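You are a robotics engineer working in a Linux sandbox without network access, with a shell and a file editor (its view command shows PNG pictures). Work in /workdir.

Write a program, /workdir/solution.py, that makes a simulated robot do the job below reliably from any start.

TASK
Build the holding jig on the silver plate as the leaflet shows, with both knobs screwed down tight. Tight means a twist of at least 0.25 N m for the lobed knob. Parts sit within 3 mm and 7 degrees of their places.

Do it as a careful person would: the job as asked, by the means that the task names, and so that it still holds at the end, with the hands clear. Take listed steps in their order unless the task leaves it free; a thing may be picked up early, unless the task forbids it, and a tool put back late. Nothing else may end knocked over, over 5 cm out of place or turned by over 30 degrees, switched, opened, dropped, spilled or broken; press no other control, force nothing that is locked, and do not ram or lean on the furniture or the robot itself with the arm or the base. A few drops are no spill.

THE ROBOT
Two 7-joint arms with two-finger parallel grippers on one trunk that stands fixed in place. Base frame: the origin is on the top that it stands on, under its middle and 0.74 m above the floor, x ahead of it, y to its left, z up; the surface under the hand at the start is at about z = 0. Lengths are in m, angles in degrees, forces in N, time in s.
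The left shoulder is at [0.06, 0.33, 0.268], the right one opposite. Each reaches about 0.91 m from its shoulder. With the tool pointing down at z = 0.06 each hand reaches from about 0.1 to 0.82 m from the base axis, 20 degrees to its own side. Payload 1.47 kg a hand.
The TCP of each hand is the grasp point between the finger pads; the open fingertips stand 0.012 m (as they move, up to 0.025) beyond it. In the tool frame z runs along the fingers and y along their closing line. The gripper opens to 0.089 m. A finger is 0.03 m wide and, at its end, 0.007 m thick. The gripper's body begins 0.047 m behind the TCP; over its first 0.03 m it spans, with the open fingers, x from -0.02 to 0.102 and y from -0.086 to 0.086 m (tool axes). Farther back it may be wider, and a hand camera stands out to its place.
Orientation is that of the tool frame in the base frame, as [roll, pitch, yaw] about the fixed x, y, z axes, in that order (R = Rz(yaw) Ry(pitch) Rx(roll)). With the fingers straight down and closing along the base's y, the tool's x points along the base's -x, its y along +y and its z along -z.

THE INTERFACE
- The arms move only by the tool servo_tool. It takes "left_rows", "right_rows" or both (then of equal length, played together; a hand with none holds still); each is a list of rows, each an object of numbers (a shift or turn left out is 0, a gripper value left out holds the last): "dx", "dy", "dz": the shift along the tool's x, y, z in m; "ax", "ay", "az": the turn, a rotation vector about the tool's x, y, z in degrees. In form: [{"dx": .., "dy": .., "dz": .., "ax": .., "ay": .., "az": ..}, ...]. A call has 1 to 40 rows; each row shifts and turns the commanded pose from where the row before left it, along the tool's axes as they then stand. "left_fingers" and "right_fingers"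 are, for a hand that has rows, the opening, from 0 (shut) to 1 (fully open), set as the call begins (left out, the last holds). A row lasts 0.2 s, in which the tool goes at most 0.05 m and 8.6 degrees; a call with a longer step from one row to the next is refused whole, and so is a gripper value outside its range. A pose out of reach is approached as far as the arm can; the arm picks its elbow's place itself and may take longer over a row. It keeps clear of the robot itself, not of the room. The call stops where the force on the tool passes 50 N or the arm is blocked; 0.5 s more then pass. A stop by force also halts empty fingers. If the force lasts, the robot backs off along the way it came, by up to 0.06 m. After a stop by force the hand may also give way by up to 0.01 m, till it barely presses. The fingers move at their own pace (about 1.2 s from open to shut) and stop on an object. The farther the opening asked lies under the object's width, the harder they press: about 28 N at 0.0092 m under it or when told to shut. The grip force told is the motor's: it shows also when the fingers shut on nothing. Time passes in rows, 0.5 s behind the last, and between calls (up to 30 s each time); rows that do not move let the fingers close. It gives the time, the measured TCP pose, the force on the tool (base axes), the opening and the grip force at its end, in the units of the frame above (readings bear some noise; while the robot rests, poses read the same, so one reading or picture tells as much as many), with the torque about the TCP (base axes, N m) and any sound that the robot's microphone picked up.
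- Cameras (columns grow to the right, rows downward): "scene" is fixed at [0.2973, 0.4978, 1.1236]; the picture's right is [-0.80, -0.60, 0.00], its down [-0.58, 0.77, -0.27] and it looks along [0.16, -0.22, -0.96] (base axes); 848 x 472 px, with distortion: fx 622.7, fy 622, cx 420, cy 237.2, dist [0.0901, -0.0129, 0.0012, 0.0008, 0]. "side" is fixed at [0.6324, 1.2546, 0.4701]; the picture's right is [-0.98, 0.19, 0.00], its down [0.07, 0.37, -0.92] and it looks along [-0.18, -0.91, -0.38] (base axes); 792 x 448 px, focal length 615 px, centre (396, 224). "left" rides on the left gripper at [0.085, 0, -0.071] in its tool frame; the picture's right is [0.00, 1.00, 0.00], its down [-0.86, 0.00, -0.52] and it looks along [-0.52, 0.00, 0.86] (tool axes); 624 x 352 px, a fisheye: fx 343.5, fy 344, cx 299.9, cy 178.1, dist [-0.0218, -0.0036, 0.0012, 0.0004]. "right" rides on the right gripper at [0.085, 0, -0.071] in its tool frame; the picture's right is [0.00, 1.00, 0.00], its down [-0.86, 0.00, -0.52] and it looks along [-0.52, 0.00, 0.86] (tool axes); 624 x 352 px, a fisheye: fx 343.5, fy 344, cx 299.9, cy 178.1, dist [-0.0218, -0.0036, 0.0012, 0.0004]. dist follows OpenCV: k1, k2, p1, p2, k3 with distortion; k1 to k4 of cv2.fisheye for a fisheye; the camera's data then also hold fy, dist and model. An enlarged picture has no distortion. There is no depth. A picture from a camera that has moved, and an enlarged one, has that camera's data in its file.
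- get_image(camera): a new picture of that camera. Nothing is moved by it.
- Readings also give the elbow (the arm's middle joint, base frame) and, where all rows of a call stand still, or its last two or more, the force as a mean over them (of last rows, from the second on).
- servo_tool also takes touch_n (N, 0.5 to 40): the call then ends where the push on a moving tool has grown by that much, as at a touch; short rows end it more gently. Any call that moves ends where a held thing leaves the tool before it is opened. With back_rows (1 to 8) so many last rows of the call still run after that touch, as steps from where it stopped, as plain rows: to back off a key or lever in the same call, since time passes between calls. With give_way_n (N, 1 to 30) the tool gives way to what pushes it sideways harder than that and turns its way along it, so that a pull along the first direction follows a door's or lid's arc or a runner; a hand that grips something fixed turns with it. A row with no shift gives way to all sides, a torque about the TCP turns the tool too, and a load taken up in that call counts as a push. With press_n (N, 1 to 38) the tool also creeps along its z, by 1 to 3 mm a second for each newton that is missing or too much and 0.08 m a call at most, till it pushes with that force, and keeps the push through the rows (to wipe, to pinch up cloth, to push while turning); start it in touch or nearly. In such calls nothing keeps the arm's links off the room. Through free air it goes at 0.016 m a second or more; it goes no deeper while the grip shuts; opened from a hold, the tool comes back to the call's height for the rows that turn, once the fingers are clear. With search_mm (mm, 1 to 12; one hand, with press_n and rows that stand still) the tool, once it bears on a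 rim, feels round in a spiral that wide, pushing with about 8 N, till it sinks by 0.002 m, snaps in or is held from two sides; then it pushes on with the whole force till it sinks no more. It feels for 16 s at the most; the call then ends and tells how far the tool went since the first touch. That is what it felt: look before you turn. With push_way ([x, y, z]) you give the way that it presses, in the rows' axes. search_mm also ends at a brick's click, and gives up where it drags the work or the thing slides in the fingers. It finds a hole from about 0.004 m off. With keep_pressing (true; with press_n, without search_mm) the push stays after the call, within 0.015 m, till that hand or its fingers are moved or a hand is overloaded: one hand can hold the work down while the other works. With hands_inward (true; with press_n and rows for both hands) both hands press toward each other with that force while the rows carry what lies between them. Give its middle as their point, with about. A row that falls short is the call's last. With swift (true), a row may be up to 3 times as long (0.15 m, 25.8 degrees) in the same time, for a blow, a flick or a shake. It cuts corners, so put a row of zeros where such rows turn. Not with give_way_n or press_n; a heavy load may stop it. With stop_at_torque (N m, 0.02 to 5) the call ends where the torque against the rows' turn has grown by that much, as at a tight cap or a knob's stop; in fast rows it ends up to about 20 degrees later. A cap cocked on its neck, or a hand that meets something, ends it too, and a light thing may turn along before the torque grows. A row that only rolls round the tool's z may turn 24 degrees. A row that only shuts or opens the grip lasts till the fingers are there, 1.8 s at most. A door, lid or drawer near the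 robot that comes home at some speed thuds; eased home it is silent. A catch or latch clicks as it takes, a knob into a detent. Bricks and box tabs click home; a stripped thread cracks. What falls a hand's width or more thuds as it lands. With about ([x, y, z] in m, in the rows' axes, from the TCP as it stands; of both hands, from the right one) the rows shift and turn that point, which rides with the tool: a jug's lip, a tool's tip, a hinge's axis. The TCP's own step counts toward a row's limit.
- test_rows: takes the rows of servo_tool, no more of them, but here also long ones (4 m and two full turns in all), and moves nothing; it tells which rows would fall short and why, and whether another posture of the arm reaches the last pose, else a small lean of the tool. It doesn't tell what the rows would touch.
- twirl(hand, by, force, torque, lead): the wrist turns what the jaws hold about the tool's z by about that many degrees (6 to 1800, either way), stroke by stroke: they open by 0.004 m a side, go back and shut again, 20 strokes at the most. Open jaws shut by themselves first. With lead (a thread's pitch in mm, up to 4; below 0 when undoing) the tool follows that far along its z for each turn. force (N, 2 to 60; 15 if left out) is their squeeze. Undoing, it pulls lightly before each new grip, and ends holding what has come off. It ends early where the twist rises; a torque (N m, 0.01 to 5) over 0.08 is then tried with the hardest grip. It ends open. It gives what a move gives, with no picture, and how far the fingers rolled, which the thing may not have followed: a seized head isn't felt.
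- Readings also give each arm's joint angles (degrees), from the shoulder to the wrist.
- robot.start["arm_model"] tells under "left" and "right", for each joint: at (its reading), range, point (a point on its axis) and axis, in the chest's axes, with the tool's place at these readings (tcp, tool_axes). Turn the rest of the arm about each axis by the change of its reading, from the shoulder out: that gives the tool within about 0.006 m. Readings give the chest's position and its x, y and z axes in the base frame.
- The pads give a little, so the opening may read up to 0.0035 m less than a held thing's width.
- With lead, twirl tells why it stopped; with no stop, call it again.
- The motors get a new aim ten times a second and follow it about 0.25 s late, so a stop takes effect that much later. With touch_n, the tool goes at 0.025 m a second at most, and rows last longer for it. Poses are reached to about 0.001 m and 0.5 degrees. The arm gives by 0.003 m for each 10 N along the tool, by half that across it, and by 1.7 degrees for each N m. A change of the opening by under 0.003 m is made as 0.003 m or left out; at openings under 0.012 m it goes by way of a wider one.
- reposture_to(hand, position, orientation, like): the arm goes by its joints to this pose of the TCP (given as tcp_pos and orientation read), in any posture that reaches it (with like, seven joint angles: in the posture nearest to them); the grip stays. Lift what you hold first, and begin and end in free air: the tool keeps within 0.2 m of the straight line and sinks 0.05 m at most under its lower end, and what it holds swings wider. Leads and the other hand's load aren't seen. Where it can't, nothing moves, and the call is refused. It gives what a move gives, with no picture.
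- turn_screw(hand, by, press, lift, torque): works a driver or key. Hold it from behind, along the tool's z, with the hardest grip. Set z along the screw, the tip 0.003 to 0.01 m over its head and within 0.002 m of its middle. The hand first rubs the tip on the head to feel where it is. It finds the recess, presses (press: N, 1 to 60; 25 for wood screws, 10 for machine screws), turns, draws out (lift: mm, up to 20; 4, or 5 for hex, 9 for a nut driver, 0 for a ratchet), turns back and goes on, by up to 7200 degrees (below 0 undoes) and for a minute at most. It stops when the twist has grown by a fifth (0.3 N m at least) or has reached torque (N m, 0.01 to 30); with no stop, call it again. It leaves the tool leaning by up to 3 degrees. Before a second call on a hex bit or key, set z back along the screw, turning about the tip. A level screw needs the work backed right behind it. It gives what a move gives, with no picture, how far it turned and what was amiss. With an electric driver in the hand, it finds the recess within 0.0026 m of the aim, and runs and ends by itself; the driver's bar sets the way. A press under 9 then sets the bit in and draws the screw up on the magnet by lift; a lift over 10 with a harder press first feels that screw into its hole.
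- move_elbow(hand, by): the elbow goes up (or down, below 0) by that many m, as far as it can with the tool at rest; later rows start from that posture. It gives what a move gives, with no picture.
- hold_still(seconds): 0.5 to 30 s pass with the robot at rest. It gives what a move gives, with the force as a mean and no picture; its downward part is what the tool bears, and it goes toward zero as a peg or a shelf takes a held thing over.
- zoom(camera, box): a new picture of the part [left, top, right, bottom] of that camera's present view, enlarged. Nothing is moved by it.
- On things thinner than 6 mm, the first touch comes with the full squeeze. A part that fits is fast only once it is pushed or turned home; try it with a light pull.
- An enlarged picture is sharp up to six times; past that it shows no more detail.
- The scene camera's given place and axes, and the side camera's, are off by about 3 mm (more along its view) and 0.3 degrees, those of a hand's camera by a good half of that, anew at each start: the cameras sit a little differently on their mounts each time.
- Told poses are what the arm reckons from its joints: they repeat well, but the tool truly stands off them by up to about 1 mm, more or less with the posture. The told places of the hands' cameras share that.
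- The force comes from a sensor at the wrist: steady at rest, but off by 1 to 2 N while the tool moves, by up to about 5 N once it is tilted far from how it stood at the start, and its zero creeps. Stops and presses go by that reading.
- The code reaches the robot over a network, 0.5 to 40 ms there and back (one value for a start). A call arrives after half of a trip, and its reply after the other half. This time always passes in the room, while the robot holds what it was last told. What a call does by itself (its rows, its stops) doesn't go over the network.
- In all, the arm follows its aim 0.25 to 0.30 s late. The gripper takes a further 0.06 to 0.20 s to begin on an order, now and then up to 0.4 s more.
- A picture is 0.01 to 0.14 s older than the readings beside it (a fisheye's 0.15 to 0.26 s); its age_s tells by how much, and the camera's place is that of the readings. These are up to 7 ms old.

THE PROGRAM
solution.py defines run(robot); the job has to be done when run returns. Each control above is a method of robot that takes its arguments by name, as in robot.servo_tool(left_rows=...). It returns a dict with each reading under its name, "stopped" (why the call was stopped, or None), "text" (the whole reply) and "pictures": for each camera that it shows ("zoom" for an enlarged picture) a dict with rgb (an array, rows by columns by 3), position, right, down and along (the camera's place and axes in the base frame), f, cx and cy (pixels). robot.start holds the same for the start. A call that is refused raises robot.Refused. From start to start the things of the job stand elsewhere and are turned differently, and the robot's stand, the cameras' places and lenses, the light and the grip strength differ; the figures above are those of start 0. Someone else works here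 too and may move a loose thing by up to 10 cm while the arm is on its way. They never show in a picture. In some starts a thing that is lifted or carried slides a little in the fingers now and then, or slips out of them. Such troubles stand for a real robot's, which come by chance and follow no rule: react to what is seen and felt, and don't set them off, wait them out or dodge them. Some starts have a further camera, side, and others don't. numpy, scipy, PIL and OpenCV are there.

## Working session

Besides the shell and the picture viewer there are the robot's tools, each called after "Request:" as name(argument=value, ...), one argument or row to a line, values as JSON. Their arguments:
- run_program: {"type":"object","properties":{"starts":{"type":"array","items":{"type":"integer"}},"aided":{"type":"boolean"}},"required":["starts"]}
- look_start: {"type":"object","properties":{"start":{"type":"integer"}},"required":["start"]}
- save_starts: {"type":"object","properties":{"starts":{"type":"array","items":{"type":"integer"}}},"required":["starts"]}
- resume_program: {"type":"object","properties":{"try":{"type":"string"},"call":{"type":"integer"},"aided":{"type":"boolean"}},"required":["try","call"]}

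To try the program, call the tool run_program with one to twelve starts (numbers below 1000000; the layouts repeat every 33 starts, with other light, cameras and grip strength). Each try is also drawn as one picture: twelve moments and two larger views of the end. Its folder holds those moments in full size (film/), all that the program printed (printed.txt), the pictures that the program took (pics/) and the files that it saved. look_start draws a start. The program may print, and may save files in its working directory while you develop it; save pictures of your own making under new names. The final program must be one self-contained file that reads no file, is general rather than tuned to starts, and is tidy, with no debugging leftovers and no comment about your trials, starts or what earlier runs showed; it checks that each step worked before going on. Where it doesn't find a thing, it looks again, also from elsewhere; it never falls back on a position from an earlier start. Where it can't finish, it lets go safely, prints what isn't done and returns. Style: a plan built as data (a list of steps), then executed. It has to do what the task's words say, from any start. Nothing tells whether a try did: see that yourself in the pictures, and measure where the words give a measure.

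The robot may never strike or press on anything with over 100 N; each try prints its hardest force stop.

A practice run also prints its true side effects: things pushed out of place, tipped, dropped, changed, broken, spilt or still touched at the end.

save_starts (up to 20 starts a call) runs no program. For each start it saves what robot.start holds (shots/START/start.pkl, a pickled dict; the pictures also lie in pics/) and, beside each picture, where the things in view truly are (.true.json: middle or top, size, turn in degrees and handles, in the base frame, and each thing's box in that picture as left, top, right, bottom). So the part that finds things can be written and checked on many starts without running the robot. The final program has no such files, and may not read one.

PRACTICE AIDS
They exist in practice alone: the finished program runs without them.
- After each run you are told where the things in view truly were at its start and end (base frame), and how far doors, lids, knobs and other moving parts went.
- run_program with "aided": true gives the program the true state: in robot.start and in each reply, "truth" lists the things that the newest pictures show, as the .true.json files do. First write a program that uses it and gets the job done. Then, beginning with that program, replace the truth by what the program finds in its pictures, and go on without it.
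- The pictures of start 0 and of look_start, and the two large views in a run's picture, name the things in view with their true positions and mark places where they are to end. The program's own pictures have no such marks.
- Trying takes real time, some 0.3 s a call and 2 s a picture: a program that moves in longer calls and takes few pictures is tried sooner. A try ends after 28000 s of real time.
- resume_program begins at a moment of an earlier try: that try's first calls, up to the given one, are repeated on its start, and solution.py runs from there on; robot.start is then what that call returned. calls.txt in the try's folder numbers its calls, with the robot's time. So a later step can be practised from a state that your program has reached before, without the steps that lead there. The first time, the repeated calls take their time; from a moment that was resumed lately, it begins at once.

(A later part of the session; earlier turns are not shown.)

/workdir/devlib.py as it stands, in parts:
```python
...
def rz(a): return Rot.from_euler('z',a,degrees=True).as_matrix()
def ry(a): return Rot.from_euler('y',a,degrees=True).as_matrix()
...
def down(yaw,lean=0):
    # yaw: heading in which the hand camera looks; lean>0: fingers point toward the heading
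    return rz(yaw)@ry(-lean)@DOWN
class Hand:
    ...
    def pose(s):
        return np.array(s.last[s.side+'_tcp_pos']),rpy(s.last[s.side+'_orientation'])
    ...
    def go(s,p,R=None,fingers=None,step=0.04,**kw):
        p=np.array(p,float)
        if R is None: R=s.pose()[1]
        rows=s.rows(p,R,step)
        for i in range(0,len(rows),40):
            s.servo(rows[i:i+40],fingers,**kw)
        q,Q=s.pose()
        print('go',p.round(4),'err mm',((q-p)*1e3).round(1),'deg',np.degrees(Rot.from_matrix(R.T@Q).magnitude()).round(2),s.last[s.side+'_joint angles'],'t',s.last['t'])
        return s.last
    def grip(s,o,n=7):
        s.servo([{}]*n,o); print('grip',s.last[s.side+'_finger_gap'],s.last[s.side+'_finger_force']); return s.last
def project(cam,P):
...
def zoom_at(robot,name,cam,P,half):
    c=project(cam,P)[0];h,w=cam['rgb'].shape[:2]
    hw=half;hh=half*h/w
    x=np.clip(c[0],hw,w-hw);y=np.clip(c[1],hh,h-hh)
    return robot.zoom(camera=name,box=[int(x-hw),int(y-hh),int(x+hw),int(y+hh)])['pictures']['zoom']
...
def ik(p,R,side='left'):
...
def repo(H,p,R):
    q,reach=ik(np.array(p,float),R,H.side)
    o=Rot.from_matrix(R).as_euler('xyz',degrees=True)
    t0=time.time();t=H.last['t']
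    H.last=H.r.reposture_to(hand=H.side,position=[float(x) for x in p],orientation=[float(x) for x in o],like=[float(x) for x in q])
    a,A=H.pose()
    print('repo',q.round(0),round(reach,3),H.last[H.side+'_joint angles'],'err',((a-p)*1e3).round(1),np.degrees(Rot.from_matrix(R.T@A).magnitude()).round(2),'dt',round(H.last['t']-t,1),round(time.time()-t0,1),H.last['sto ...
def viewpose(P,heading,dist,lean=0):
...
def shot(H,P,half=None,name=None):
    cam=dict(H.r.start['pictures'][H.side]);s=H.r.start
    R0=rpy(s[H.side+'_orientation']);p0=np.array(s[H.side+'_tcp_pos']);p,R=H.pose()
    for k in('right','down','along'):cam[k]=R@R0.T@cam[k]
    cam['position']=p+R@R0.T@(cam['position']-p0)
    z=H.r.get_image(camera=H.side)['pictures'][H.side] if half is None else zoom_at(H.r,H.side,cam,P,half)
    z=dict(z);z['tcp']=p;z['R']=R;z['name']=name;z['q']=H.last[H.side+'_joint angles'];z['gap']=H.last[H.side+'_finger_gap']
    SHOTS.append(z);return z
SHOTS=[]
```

```bash
cd /workdir; ls runs; d=$(ls -d runs/* | tail -1); cat $d/printed.txt | cut -c1-600; ls $d; 
```

```text
002_start0
003_start0
004_start1
004_start14
004_start19
004_start4
go [ 0.25 -0.3   0.35] err mm [0.4 1.1 0.7] deg 0.1 [34.4, -58.0, -12.0, 138.0, -10.4, 99.2, -153.8] t 3.4
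repo [  16.  -32.    0.  146.   -0.   65. -119.] 0.312 [17.6, -31.7, -1.1, 146.3, -0.7, 65.4, -118.2] err [-0.3  0.5 -0.4] 0.14 dt 9.2 10.0 None
repo [ 17. -18.   0. 135.  -0.  62. -73.] 0.364 [16.7, -17.6, 0.9, 135.2, -0.1, 62.5, -72.3] err [ 0.2 -0.1  0.2] 0.36 dt 1.7 2.6 None
repo [ 12.  -8.   0. 125.  -0.  62. -33.] 0.408 [9.8, -7.3, 1.9, 125.3, 0.4, 62.2, -33.5] err [ 0.4  0.2 -0.1] 0.22 dt 1.6 2.6 None
repo [  3.  -4.   0. 122.  -0.  62.   3.] 0.423 [3.9, -4.2, -0.5, 121.9, 0.2, 62.4, 3.3] err [0.5 0.  0. ] 0.22 dt 1.5 1.9 None
repo [ -5.  -9.   0. 127.  -0.  62.  40.] 0.401 [-2.0, -9.1, -2.6, 127.1, -0.3, 61.9, 40.6] err [-0.1  0.6  0.2] 0.2 dt 1.7 1.6 None
repo [ -9. -20.   0. 137.  -0.  63.  81.] 0.353 [-8.9, -20.5, -0.5, 137.7, 0.1, 62.7, 80.6] err [-0.6  0.2  0.5] 0.28 dt 1.5 1.4 None
repo [ -6. -34.   0. 148.  -0.  66. 129.] 0.304 [-7.7, -34.2, 1.2, 147.9, 0.8, 66.2, 128.1] err [-0.3 -0.2  0. ] 0.17 dt 1.8 2.3 None
repo [ 64. -36.   0. 148.  -0.  68. -71.] 0.304 [63.7, -35.8, 0.3, 147.8, -0.1, 68.0, -70.9] err [-0.1  0.  -0.3] 0.33 dt 4.6 2.8 None
repo [ 46. -21.   0. 137.  -0.  64.   1.] 0.357 [46.3, -20.5, 0.2, 136.6, -0.1, 64.0, 1.7] err [ 0.4 -0.3 -0.4] 0.22 dt 2.3 2.4 None
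repo [ 33. -30.   0. 144.  -0.  66.  53.] 0.325 [30.8, -29.4, 1.7, 143.4, 1.0, 66.2, 52.2] err [-0.  -0.2  0.3] 0.46 dt 1.7 1.5 None
calls.txt
film
film.png
pics
printed.txt
shots.pkl
solution.py
```

```bash
cd /workdir
cat > rect.py <<'E'
from devlib import *
def rectify(cam,O,ex,ey,xr,yr,res):
    xs=np.arange(xr[0],xr[1],res);ys=np.arange(yr[1],yr[0],-res)
    X,Y=np.meshgrid(xs,ys);P=O+X[...,None]*ex+Y[...,None]*ey
    uv=(project(cam,P.reshape(-1,3))-0.5).reshape(X.shape+(2,)).astype(np.float32)
    return cv2.remap(cam['rgb'],uv[...,0],uv[...,1],cv2.INTER_CUBIC)[...,::-1].copy()
def grid(im,xr,yr,res,step=0.01):
    for x in np.arange(np.ceil(xr[0]/step)*step,xr[1],step):
        u=int(round((x-xr[0])/res));cv2.line(im,(u,0),(u,6),(0,0,255),1)
        if round(x/step)%2==0:cv2.putText(im,f'{x*1e3:.0f}',(u-10,18),0,0.35,(0,0,255))
    for y in np.arange(np.ceil(yr[0]/step)*step,yr[1],step):
        v=int(round((yr[1]-y)/res));cv2.line(im,(0,v),(6,v),(0,0,255),1)
        if round(y/step)%2==0:cv2.putText(im,f'{y*1e3:.0f}',(8,v+4),0,0.35,(0,0,255))
    return im
E
cat > t.py <<'E'
from rect import *
S=pickle.load(open('runs/004_start14/shots.pkl','rb'))
R=rz(-135)
xr=(-.15,.15);yr=(-.1,.1);res=0.0004
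ims=[grid(rectify(S[i],np.array([.454,.338,.015]),R[:,0],R[:,1],xr,yr,res),xr,yr,res) for i in (2,6)]
R=rz(-136)
O=np.array([.136,.026,.022])-R@[.123,0,0]
ims+=[grid(rectify(S[i],O,R[:,0],R[:,1],xr,yr,res),xr,yr,res) for i in (7,8)]
cv2.imwrite('v/a.png',np.vstack([np.hstack(ims[:2]),np.hstack(ims[2:])]))
E
python3 t.py
```

```text
(no output)
```

View /workdir/v/a.png

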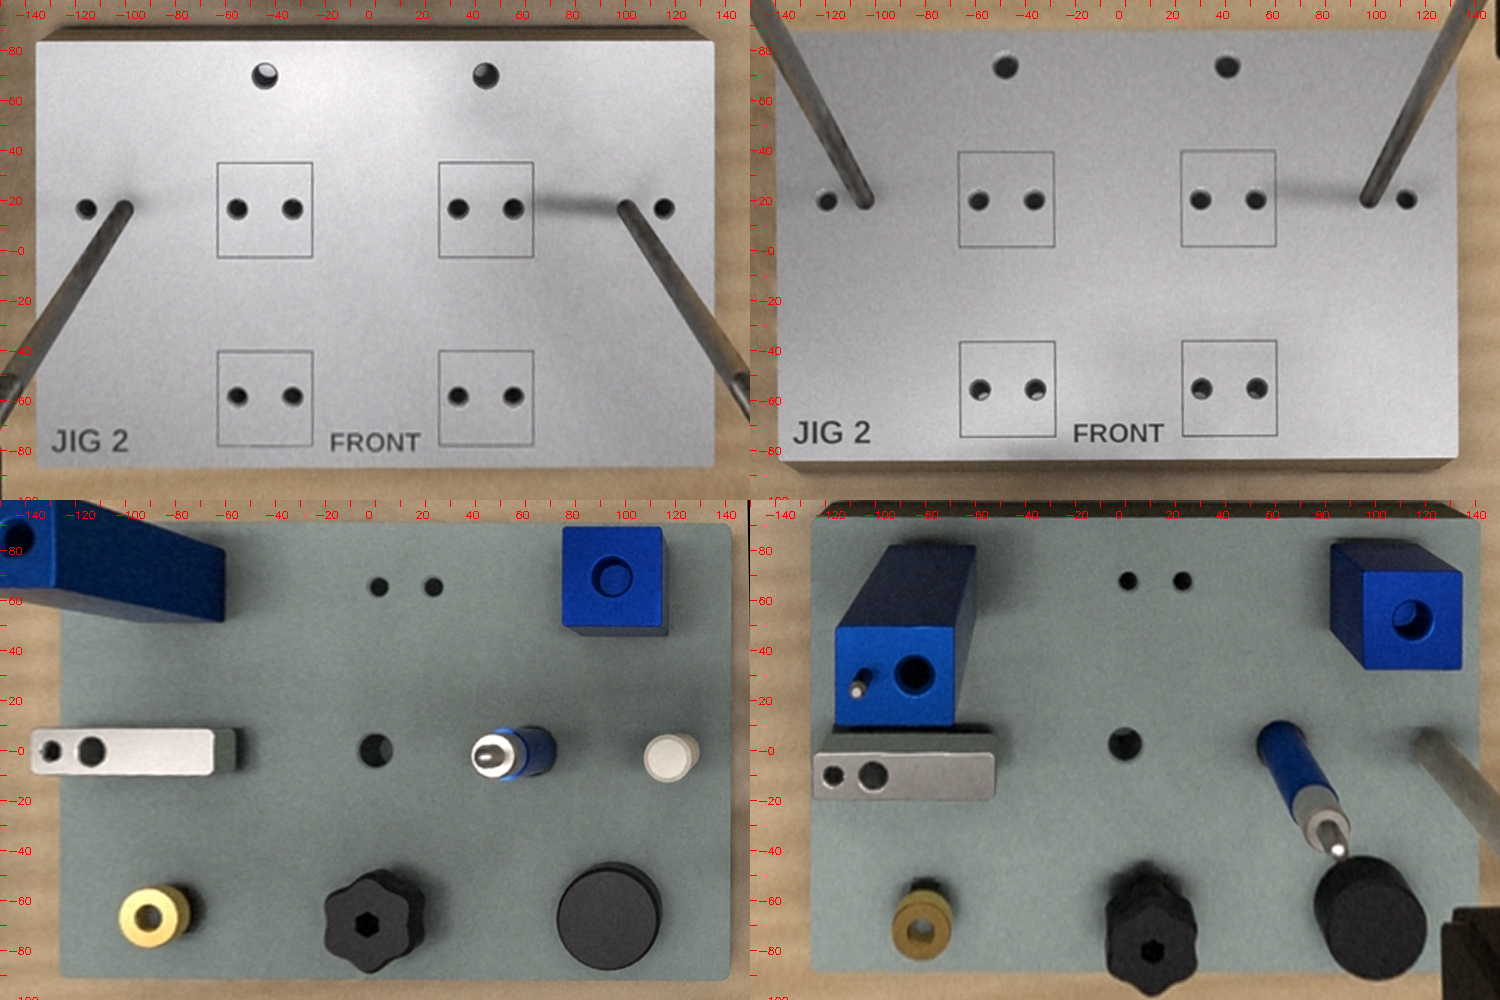

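```bash
cd /workdir; sed -i "s/^    print('repo'/    if H.last['stopped']: print('repo'/; s/^        print('go'/        if s.last['stopped']: print('go'/; s/; print('grip'.*; return/; return/" devlib.py
cat > exp.py <<'E'
def tip(gap): return 0.012+np.sqrt(.055**2-(.035465-(.0888-gap)/2)**2)-.042
def run(robot):
    L=Hand(robot,'left');Rr=Hand(robot,'right')
    T=robot.start['truth']
    Rr.go([0.25,-0.3,0.35])
    post=[t for t in T if t['name']=='stop post' and t['centre'][0]<0.3][0]
    yaw=post['yaw'];Rt=rz(yaw);O=np.array(post['centre'])-Rt@[.123,0,0];O[2]=0
    def near(n): 
        t=[t for t in T if t['name']==n and t['centre'][0]<0.45][0];return np.r_[t['centre'][:2],0],t['yaw']
    side=robot.start['pictures']['side']
    items=[('tower',O+Rt@[-.0778,.0665,0],yaw,0.030,0.083),('post',*near('stop post'),0.015,0.064),('probe',*near('touch probe'),0.018,0.045),
     ('holder',near('probe holder')[0],yaw+90,0.030,0.040),('arm',O+Rt@[-.070,0,0],yaw+180,0.018,0.031),('washer',O+Rt@[-.079,-.0636,0],yaw+90,0.021,0.0295),
     ('knob',O+Rt@[0,-.0636,0],yaw+90,0.038,0.033),('pad',near('rest pad')[0],yaw,0.04,0.025),('riser',*near('riser block'),0.036,0.022),('cell',near('load cell')[0],yaw+90,0.032,0.012)]
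    show=np.array([0.42,0.80,0.36]);ray=show-side['position'];ray/=np.linalg.norm(ray)
    dn=np.array([0,0,-1.]);dn-=ray*(dn@ray);dn/=np.linalg.norm(dn)
    A=np.c_[ray,np.cross(dn,ray),dn]
    for k,(n,c,h,w,zt) in enumerate(items):
        if n=='riser':
            h=min([h+90*i for i in range(4)],key=lambda h:abs(ik(c+[0,0,.05],down(h))[0][6]))
        R=down(h);p=c+[0,0,zt+tip(w)]
        if abs(ik(p,R)[0][6])>150: R=down(h+180)
        repo(L,np.r_[p[:2],0.2],R)
        L.grip(min(1,(w+0.02)/0.0888),2)
        L.go(p+[0,0,0.07],R)
        shot(L,p-[0,0,0.03],100,n+'_pre')
        L.go(p,R,step=0.015)
        r=L.grip(0,3);print(n,r['left_finger_gap'],r['left_finger_force'],r['left_force'])
        L.go(p+[0,0,0.03],R,step=0.01);r=L.go(np.r_[p[:2],0.25],R);print(r['left_force'],r['left_finger_gap'])
        shot(L,None,None,n+'_hand')
        for j,Q in enumerate([A,A@rz(90),A@ry(-70),A@ry(-35)@rz(45)]):
            try:
                repo(L,show-Q[:,2]*(0.06 if n in('tower','post','probe') else 0.025)*0.8,Q)
            except robot.Refused as e: print(e);continue
            z=zoom_at(robot,'side',side,show,120 if n in('tower','post','probe','arm') else 80);z['tcp'],z['R']=L.pose();z['name']=n+'_side%d'%j;SHOTS.append(z)
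        d=np.array([0.28,0.42,0])+k*np.array([.035,.035,0])
        repo(L,d+[0,0,0.2],down(135));L.go(d+[0,0,0.095],down(135));L.go(d+[0,0,0.03],down(135),touch_n=5)
        L.grip((w+0.015)/0.0888,3);L.go(d+[0,0,0.25],down(135))
        pickle.dump(SHOTS,open('shots.pkl','wb'))
E
cat devlib.py exp.py > solution.py
```

```text
(no output)
```

Request:
run_program(
  starts=[12],
  aided=true,
)

```text
start 12: the program ran to its end; ended at 348 s after 205 calls; force stops 0; side effects: hf knob1 on the floor; picture: runs/005_start12/film.png
truly, at the start (base frame, m): jig plate middle [0.454, 0.338, 0.06], turned -135.0 degrees; riser block middle [0.692, 0.384, 0.021], turned -9.0 degrees; load cell middle [0.666, 0.567, 0.029], turned -137.0 degrees; rest pad middle [0.552, 0.548, 0.029], turned -137.0 degrees; probe holder middle [0.834, 0.421, 0.017], turned 33.0 degrees; touch probe middle [0.619, 0.524, 0.041], turned -137.0 degrees; stop post middle [0.576, 0.483, 0.047], turned -137.0 degrees; clamp tower middle [0.768, 0.571, 0.057], turned -137.0 degrees; clamp arm middle [0.728, 0.625, 0.032], turned -137.0 degrees; brass washer middle [0.68, 0.668, 0.032], turned -137.0 degrees; riser block middle [0.34, 0.018, 0.021], turned -49.0 degrees; load cell middle [0.305, -0.023, 0.016], turned -160.0 degrees; rest pad middle [0.124, 0.11, 0.029], turned -129.0 degrees; probe holder middle [0.277, 0.093, 0.037], turned -129.0 degrees; touch probe middle [0.194, 0.095, 0.041], turned -129.0 degrees; stop post middle [0.156, 0.048, 0.047], turned -129.0 degrees
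truly, at the end (base frame, m): jig plate middle [0.454, 0.338, 0.06], turned -135.0 degrees; riser block middle [0.692, 0.384, 0.021], turned -9.0 degrees; load cell middle [0.666, 0.567, 0.029], turned -137.0 degrees; rest pad middle [0.552, 0.548, 0.029], turned -137.0 degrees; probe holder middle [0.834, 0.421, 0.017], turned 33.0 degrees; touch probe middle [0.619, 0.524, 0.041], turned -137.0 degrees; stop post middle [0.576, 0.483, 0.047], turned -137.0 degrees; clamp tower middle [0.768, 0.571, 0.057], turned -137.0 degrees; clamp arm middle [0.728, 0.625, 0.032], turned -137.0 degrees; brass washer middle [0.68, 0.668, 0.032], turned -137.0 degrees; riser block middle [0.552, 0.691, 0.018], turned -44.0 degrees; load cell middle [0.306, -0.023, 0.016], turned -158.0 degrees; rest pad middle [0.52, 0.659, 0.007], turned 135.0 degrees; probe holder middle [0.277, 0.093, 0.037], turned -131.0 degrees; touch probe middle [0.351, 0.491, 0.037], turned 135.0 degrees; stop post middle [0.314, 0.455, 0.037], turned 122.0 degrees
 2 (left hand): the force on the tool changed by as much as was asked; the commanded pose now lies on the row's line, as far along as the tool got
go [0.35 0.49 0.03] err mm [ 0.3  0.7 36.3] deg 0.41 [-27.8, -8.1, -1.2, 156.9, -0.6, 30.8, -73.6] t 95.8
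holder 0.03 21.8 [-0.2, -0.3, 0.1]
STOP stopped in row 4 (left hand): the held thing left the tool; the commanded pose is now the measured one
go [0.277  0.093  0.0947] err mm [ 0.   0.2 -0.1] deg 0.22 [45.6, -15.2, 2.0, 157.4, 0.9, 37.8, 7.6] t 108.2
[-0.1, 0.2, -0.9] 0.0
STOP stopped in row 2 (left hand): the force on the tool changed by as much as was asked; the commanded pose now lies on the row's line, as far along as the tool got
go [0.385 0.525 0.03 ] err mm [0.6 0.1 9.1] deg 0.2 [-28.1, 5.1, -2.7, 147.7, 0.1, 27.2, -75.9] t 137.3
arm 0.018 21.8 [0.5, -0.5, -0.3]
[0.0, -0.2, -1.3] 0.018
it found no way there; nothing moved
it found no way there; nothing moved
STOP stopped in row 2 (left hand): the force on the tool changed by as much as was asked; the commanded pose now lies on the row's line, as far along as the tool got
go [0.42 0.56 0.03] err mm [0.3 0.4 3.1] deg 0.35 [-34.6, 13.0, 2.0, 138.0, -1.5, 28.9, -76.1] t 166.8
washer 0.0213 21.8 [0.3, 0.0, -0.4]
[0.1, 0.1, -0.8] 0.0213
it found no way there; nothing moved
it found no way there; nothing moved
knob 0.0369 21.4 [0.5, 0.3, 0.2]
[0.2, -0.2, -0.3] 0.0369
it found no way there; nothing moved
it found no way there; nothing moved
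repo [-35.  12.   0. 107.  -0.  61. -80.] 0.483 [-41.0, 4.5, -2.4, 107.4, -55.0, 52.3, -91.7] err [-87.6 190.9 142.3] 58.93 dt 3.0 3.0 stopped (left hand): the held thing left the tool; the commanded pose is now the measured one
pad 0.0396 22.2 [0.2, 0.4, 0.2]
[-0.1, 0.0, -0.7] 0.0396
it found no way there; nothing moved
it found no way there; nothing moved
riser 0.036 22.0 [0.3, 0.0, 0.0]
[-0.1, 0.0, -1.6] 0.036
it found no way there; nothing moved
it found no way there; nothing moved
STOP stopped in row 2 (left hand): the force on the tool changed by as much as was asked; the commanded pose now lies on the row's line, as far along as the tool got
go [0.56 0.7  0.03] err mm [ 0.2  0.2 21.9] deg 0.22 [-36.7, 41.0, 0.2, 88.0, -0.2, 51.0, -81.2] t 301.2
cell 0.0315 22.2 [-0.1, 0.2, 0.0]
STOP stopped in row 4 (left hand): the held thing left the tool; the commanded pose is now the measured one
go [ 0.305 -0.023  0.25 ] err mm [  0.    0.2 -55.8] deg 0.22 [51.6, -5.5, 3.6, 128.8, 0.3, 56.6, 16.1] t 315.6
[0.1, 0.0, -0.4] 0.0
```

```bash
cd /workdir; head -30 runs/005_start12/printed.txt | cut -c1-200; cat > t.py <<'E'
import pickle,cv2,numpy as np
S=pickle.load(open('runs/005_start12/shots.pkl','rb'))
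print([s['name'] for s in S])
def M(names,cols,out,crop=None):
    ims=[]
    for s in S:
        if s['name'] in names:
            im=s['rgb'][...,::-1].copy()
            if crop: im=im[:,crop[0]:crop[1]].copy()
            im=(255*(im/255.)**0.6).astype(np.uint8)
            cv2.putText(im,s['name'],(5,15),0,0.5,(0,255,255));ims.append(im)
    while len(ims)%cols: ims.append(ims[0]*0)
    cv2.imwrite(out,np.vstack([np.hstack(ims[i:i+cols]) for i in range(0,len(ims),cols)]))
M([s['name'] for s in S if 'side' in s['name'] and s['name'].split('_')[0] in('tower','post','probe','arm','washer','knob','pad','riser')],5,'v/a.png',(206,586))
M([s['name'] for s in S if 'side' not in s['name']],3,'v/b.png')
E
python3 t.py
```

```text
tower 0.03 22.3 [0.7, 0.0, 0.2]
[-0.1, 0.2, -2.0] 0.03
it found no way there; nothing moved
it found no way there; nothing moved
STOP stopped in row 1 (left hand): the force on the tool changed by as much as was asked; the commanded pose now lies on the row's line, as far along as the tool got
go [0.28 0.42 0.03] err mm [ 0.1  0.3 66.2] deg 0.24 [-22.5, -36.5, 0.2, 172.3, 0.3, 44.3, -67.4] t 29.8
post 0.0147 21.9 [0.1, -0.1, -0.2]
[0.2, 0.3, -0.6] 0.0147
it found no way there; nothing moved
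it found no way there; nothing moved
STOP stopped in row 1 (left hand): the force on the tool changed by as much as was asked; the commanded pose now lies on the row's line, as far along as the tool got
go [0.315 0.455 0.03 ] err mm [ 0.1  0.1 48.8] deg 0.46 [-23.4, -20.1, -3.3, 164.8, -1.4, 35.6, -70.4] t 62.6
probe 0.018 22.2 [0.0, 0.0, -0.2]
[-0.6, 0.3, -1.2] 0.018
it found no way there; nothing moved
it found no way there; nothing moved
STOP stopped in row 2 (left hand): the force on the tool changed by as much as was asked; the commanded pose now lies on the row's line, as far along as the tool got
go [0.35 0.49 0.03] err mm [ 0.3  0.7 36.3] deg 0.41 [-27.8, -8.1, -1.2, 156.9, -0.6, 30.8, -73.6] t 95.8
holder 0.03 21.8 [-0.2, -0.3, 0.1]
STOP stopped in row 4 (left hand): the held thing left the tool; the commanded pose is now the measured one
go [0.277  0.093  0.0947] err mm [ 0.   0.2 -0.1] deg 0.22 [45.6, -15.2, 2.0, 157.4, 0.9, 37.8, 7.6] t 108.2
[-0.1, 0.2, -0.9] 0.0
STOP stopped in row 2 (left hand): the force on the tool changed by as much as was asked; the commanded pose now lies on the row's line, as far along as the tool got
go [0.385 0.525 0.03 ] err mm [0.6 0.1 9.1] deg 0.2 [-28.1, 5.1, -2.7, 147.7, 0.1, 27.2, -75.9] t 137.3
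arm 0.018 21.8 [0.5, -0.5, -0.3]
[0.0, -0.2, -1.3] 0.018
it found no way there; nothing moved
it found no way there; nothing moved
STOP stopped in row 2 (left hand): the force on the tool changed by as much as was asked; the commanded pose now lies on the row's line, as far along as the tool got
go [0.42 0.56 0.03] err mm [0.3 0.4 3.1] deg 0.35 [-34.6, 13.0, 2.0, 138.0, -1.5, 28.9, -76.1] t 166.8
['tower_pre', 'tower_hand', 'tower_side0', 'tower_side2', 'post_pre', 'post_hand', 'post_side0', 'post_side2', 'probe_pre', 'probe_hand', 'probe_side0', 'probe_side2', 'holder_pre', 'holder_hand', 'holder_side0', 'holder_side1', 'holder_side2', 'holder_side3', 'arm_pre', 'arm_hand', 'arm_side0', 'arm_side2', 'washer_pre', 'washer_hand', 'washer_side0', 'washer_side2', 'knob_pre', 'knob_hand', 'knob_side0', 'knob_side2', 'pad_pre', 'pad_hand', 'pad_side0', 'pad_side2', 'riser_pre', 'riser_hand', 'riser_side0', 'riser_side2', 'cell_pre', 'cell_hand', 'cell_side0', 'cell_side1', 'cell_side2', 'cell_side3']Traceback (most recent call last):
  File "/workdir/t.py", line 15, in <module>
    M([s['name'] for s in S if 'side' not in s['name']],3,'v/b.png')
    ~^^^^^^^^^^^^^^^^^^^^^^^^^^^^^^^^^^^^^^^^^^^^^^^^^^^^^^^^^^^^^^^
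  File "/workdir/t.py", line 13, in M
    cv2.imwrite(out,np.vstack([np.hstack(ims[i:i+cols]) for i in range(0,len(ims),cols)]))
                               ~~~~~~~~~^^^^^^^^^^^^^^^
    return _nx.concatenate(arrs, 1, dtype=dtype, casting=casting)
           ~~~~~~~~~~~~~~~^^^^^^^^^^^^^^^^^^^^^^^^^^^^^^^^^^^^^^^
ValueError: all the input array dimensions except for the concatenation axis must match exactly, but along dimension 0, the array at index 0 has size 624 and the array at index 1 has size 352
```

View /workdir/v/a.png

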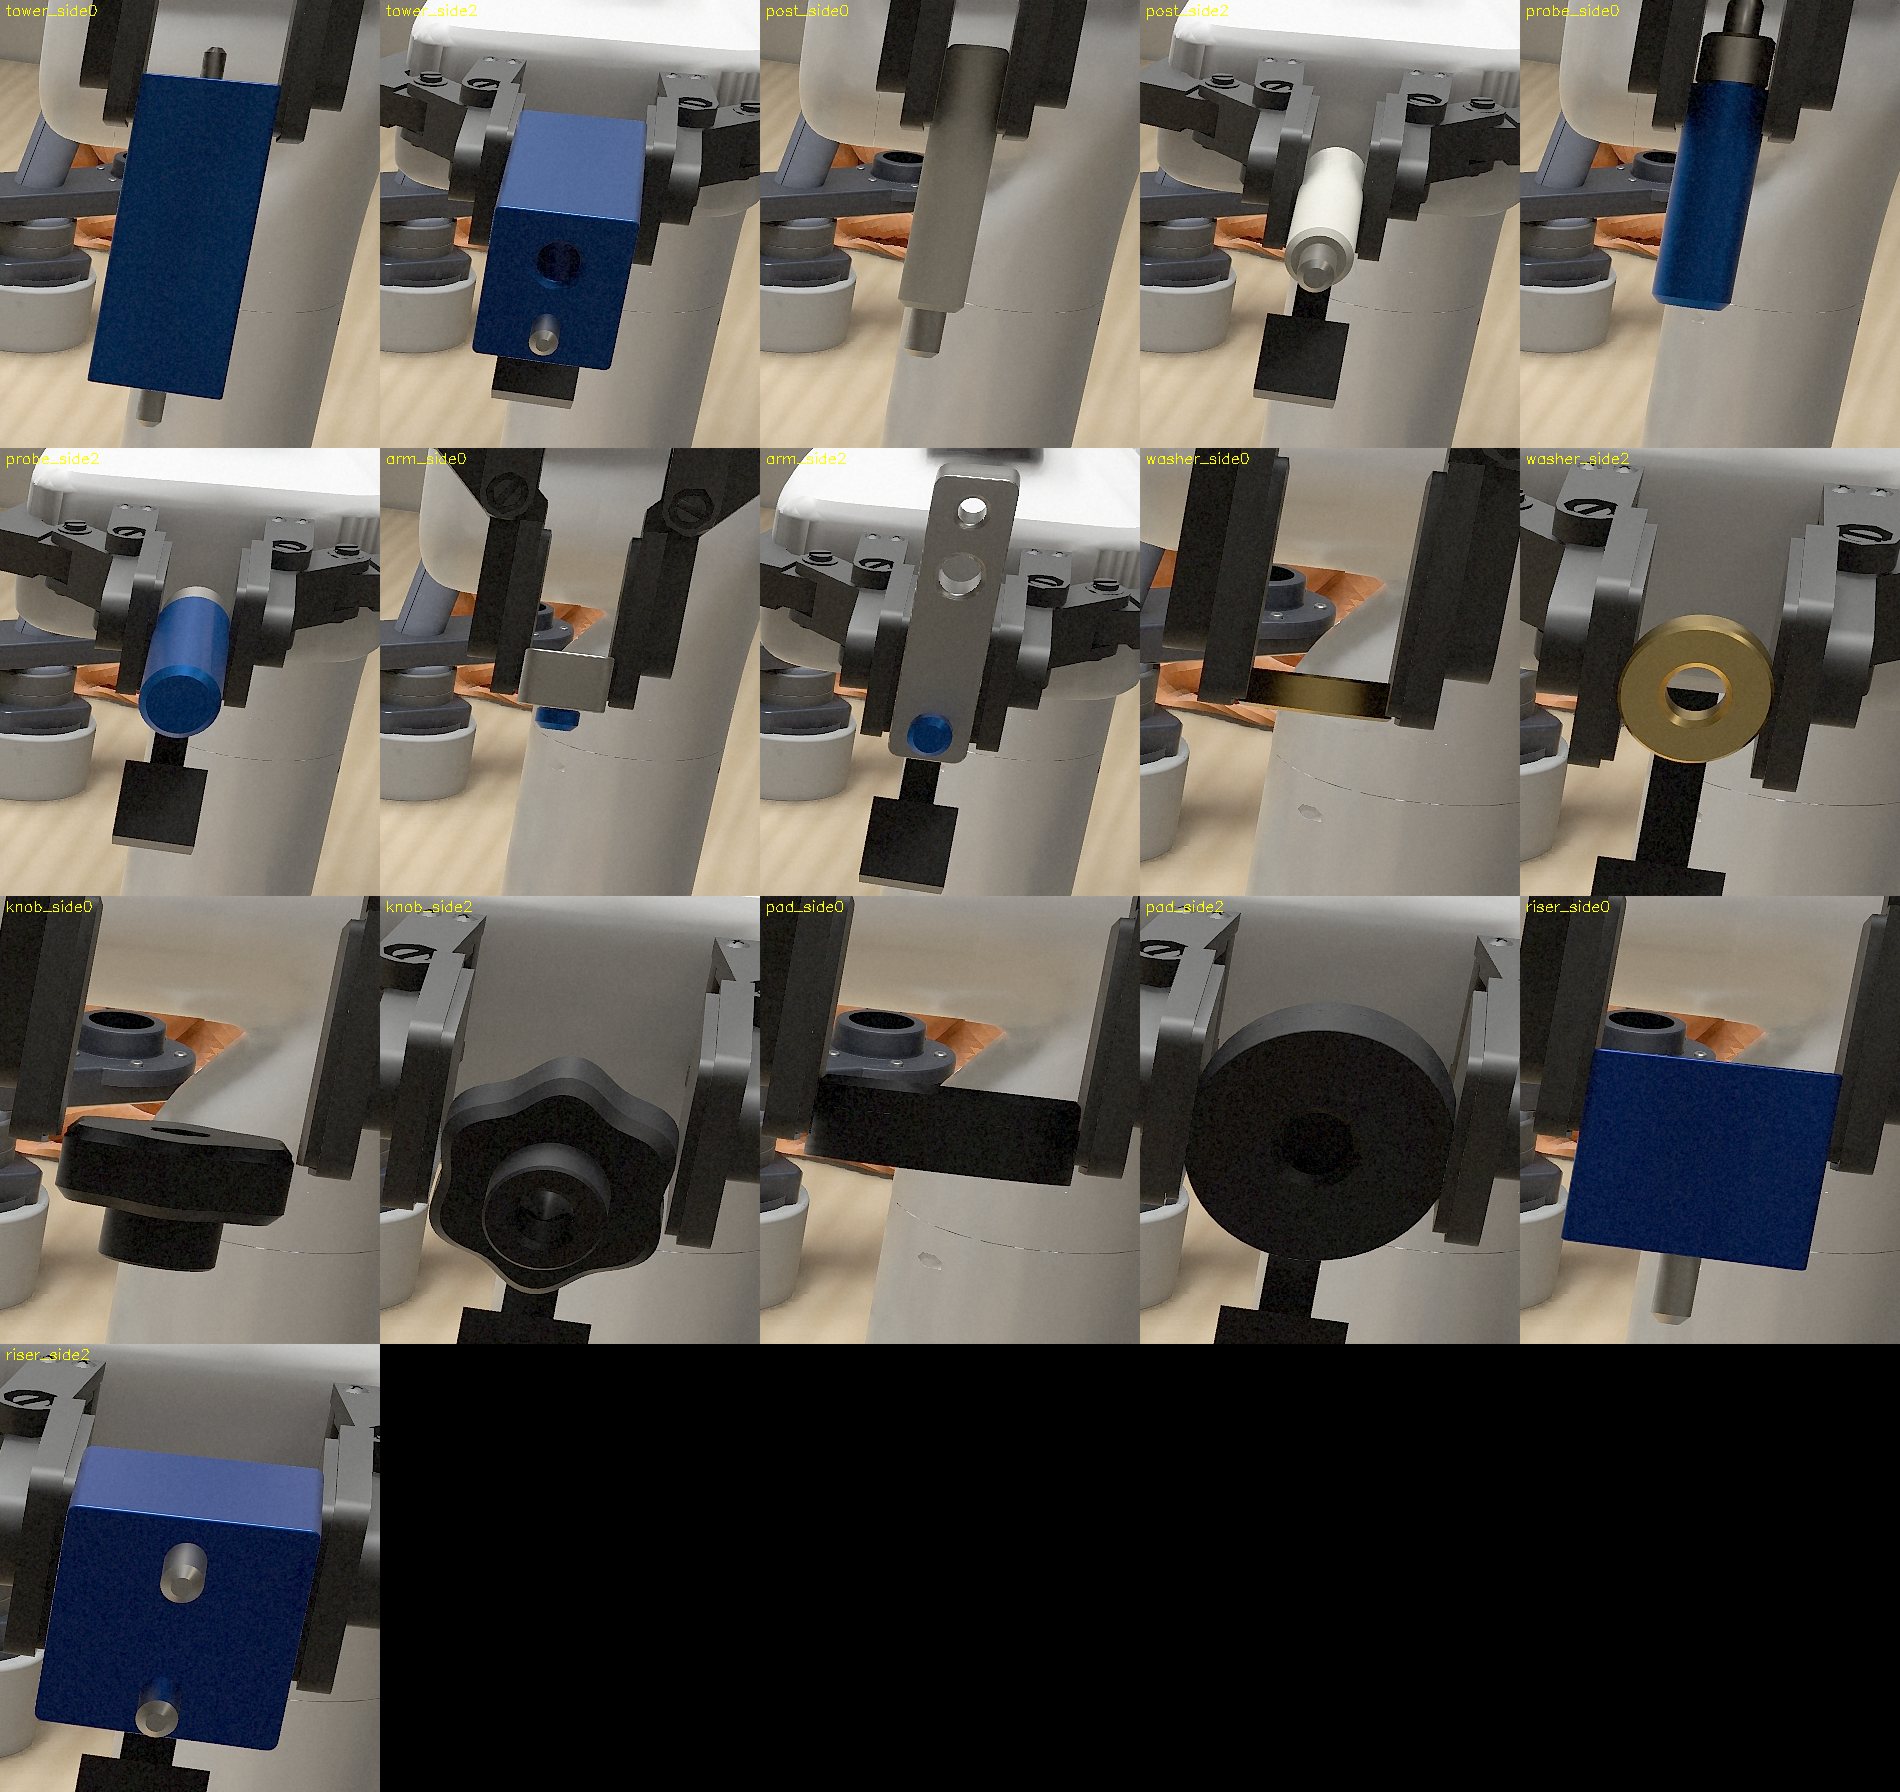

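View /workdir/v/b.png

```text
The path /workdir/v/b.png does not exist. Please provide a valid path.
```

```bash
cd /workdir; cat > t.py <<'E'
from rect import *
S={s['name']:s for s in pickle.load(open('runs/005_start12/shots.pkl','rb'))}
def g(im): return (255*(im/255.)**0.5).astype(np.uint8)
def grid2(im,xr,yr,res):
    for x in np.arange(np.ceil(xr[0]/.005)*.005,xr[1],.005):
        u=int(round((x-xr[0])/res));cv2.line(im,(u,0),(u,8),(0,0,255),1)
        if round(x/.005)%2==0:cv2.putText(im,f'{x*1e3:.0f}',(u-10,20),0,0.4,(0,0,255))
    for y in np.arange(np.ceil(yr[0]/.005)*.005,yr[1],.005):
        v=int(round((yr[1]-y)/res));cv2.line(im,(0,v),(8,v),(0,0,255),1)
        if round(y/.005)%2==0:cv2.putText(im,f'{y*1e3:.0f}',(10,v+4),0,0.4,(0,0,255))
    return im
res=0.000125
ims=[]
for n in('tower','post','probe'):
    s=S[n+'_side0'];xr=(-.025,.025);yr=(-.1,.005)
    ims.append(grid2(g(rectify(s,s['tcp'],s['R'][:,1],-s['R'][:,2],xr,yr,res)),xr,yr,res))
s=S['cell_side0'];xr=(-.035,.035);ims.append(grid2(g(rectify(s,s['tcp'],s['R'][:,1],-s['R'][:,2],xr,(-.05,.055),res)),xr,(-.05,.055),res))
top=np.hstack(ims);ims=[]
for n in('washer','knob','pad','riser'):
    s=S[n+'_side0'];xr=(-.0275,.0275);yr=(-.055,0)
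    ims.append(grid2(g(rectify(s,s['tcp'],s['R'][:,1],-s['R'][:,2],xr,yr,res)),xr,yr,res))
b=np.hstack(ims);w=min(top.shape[1],b.shape[1])
cv2.imwrite('v/a.png',np.vstack([top[:,:w],b[:,:w]]))
ims=[]
for n in ['holder_pre','arm_pre','knob_pre','cell_pre','tower_hand','post_hand','probe_hand','arm_hand','washer_hand','knob_hand','pad_hand','riser_hand']:
    im=g(S[n]['rgb'][...,::-1].copy());print(im.shape)
    if im.shape[0]!=352: im=im[(im.shape[0]-352)//2:][:352]
    im=cv2.resize(im,(624,352));ims.append(im)
cv2.imwrite('v/b.png',np.vstack([np.hstack(ims[i:i+3]) for i in range(0,12,3)]))
E
python3 t.py
```

```text
(624, 624, 3)
(624, 624, 3)
(624, 624, 3)
(624, 624, 3)
(352, 624, 3)
(352, 624, 3)
(352, 624, 3)
(352, 624, 3)
(352, 624, 3)
(352, 624, 3)
(352, 624, 3)
(352, 624, 3)
```

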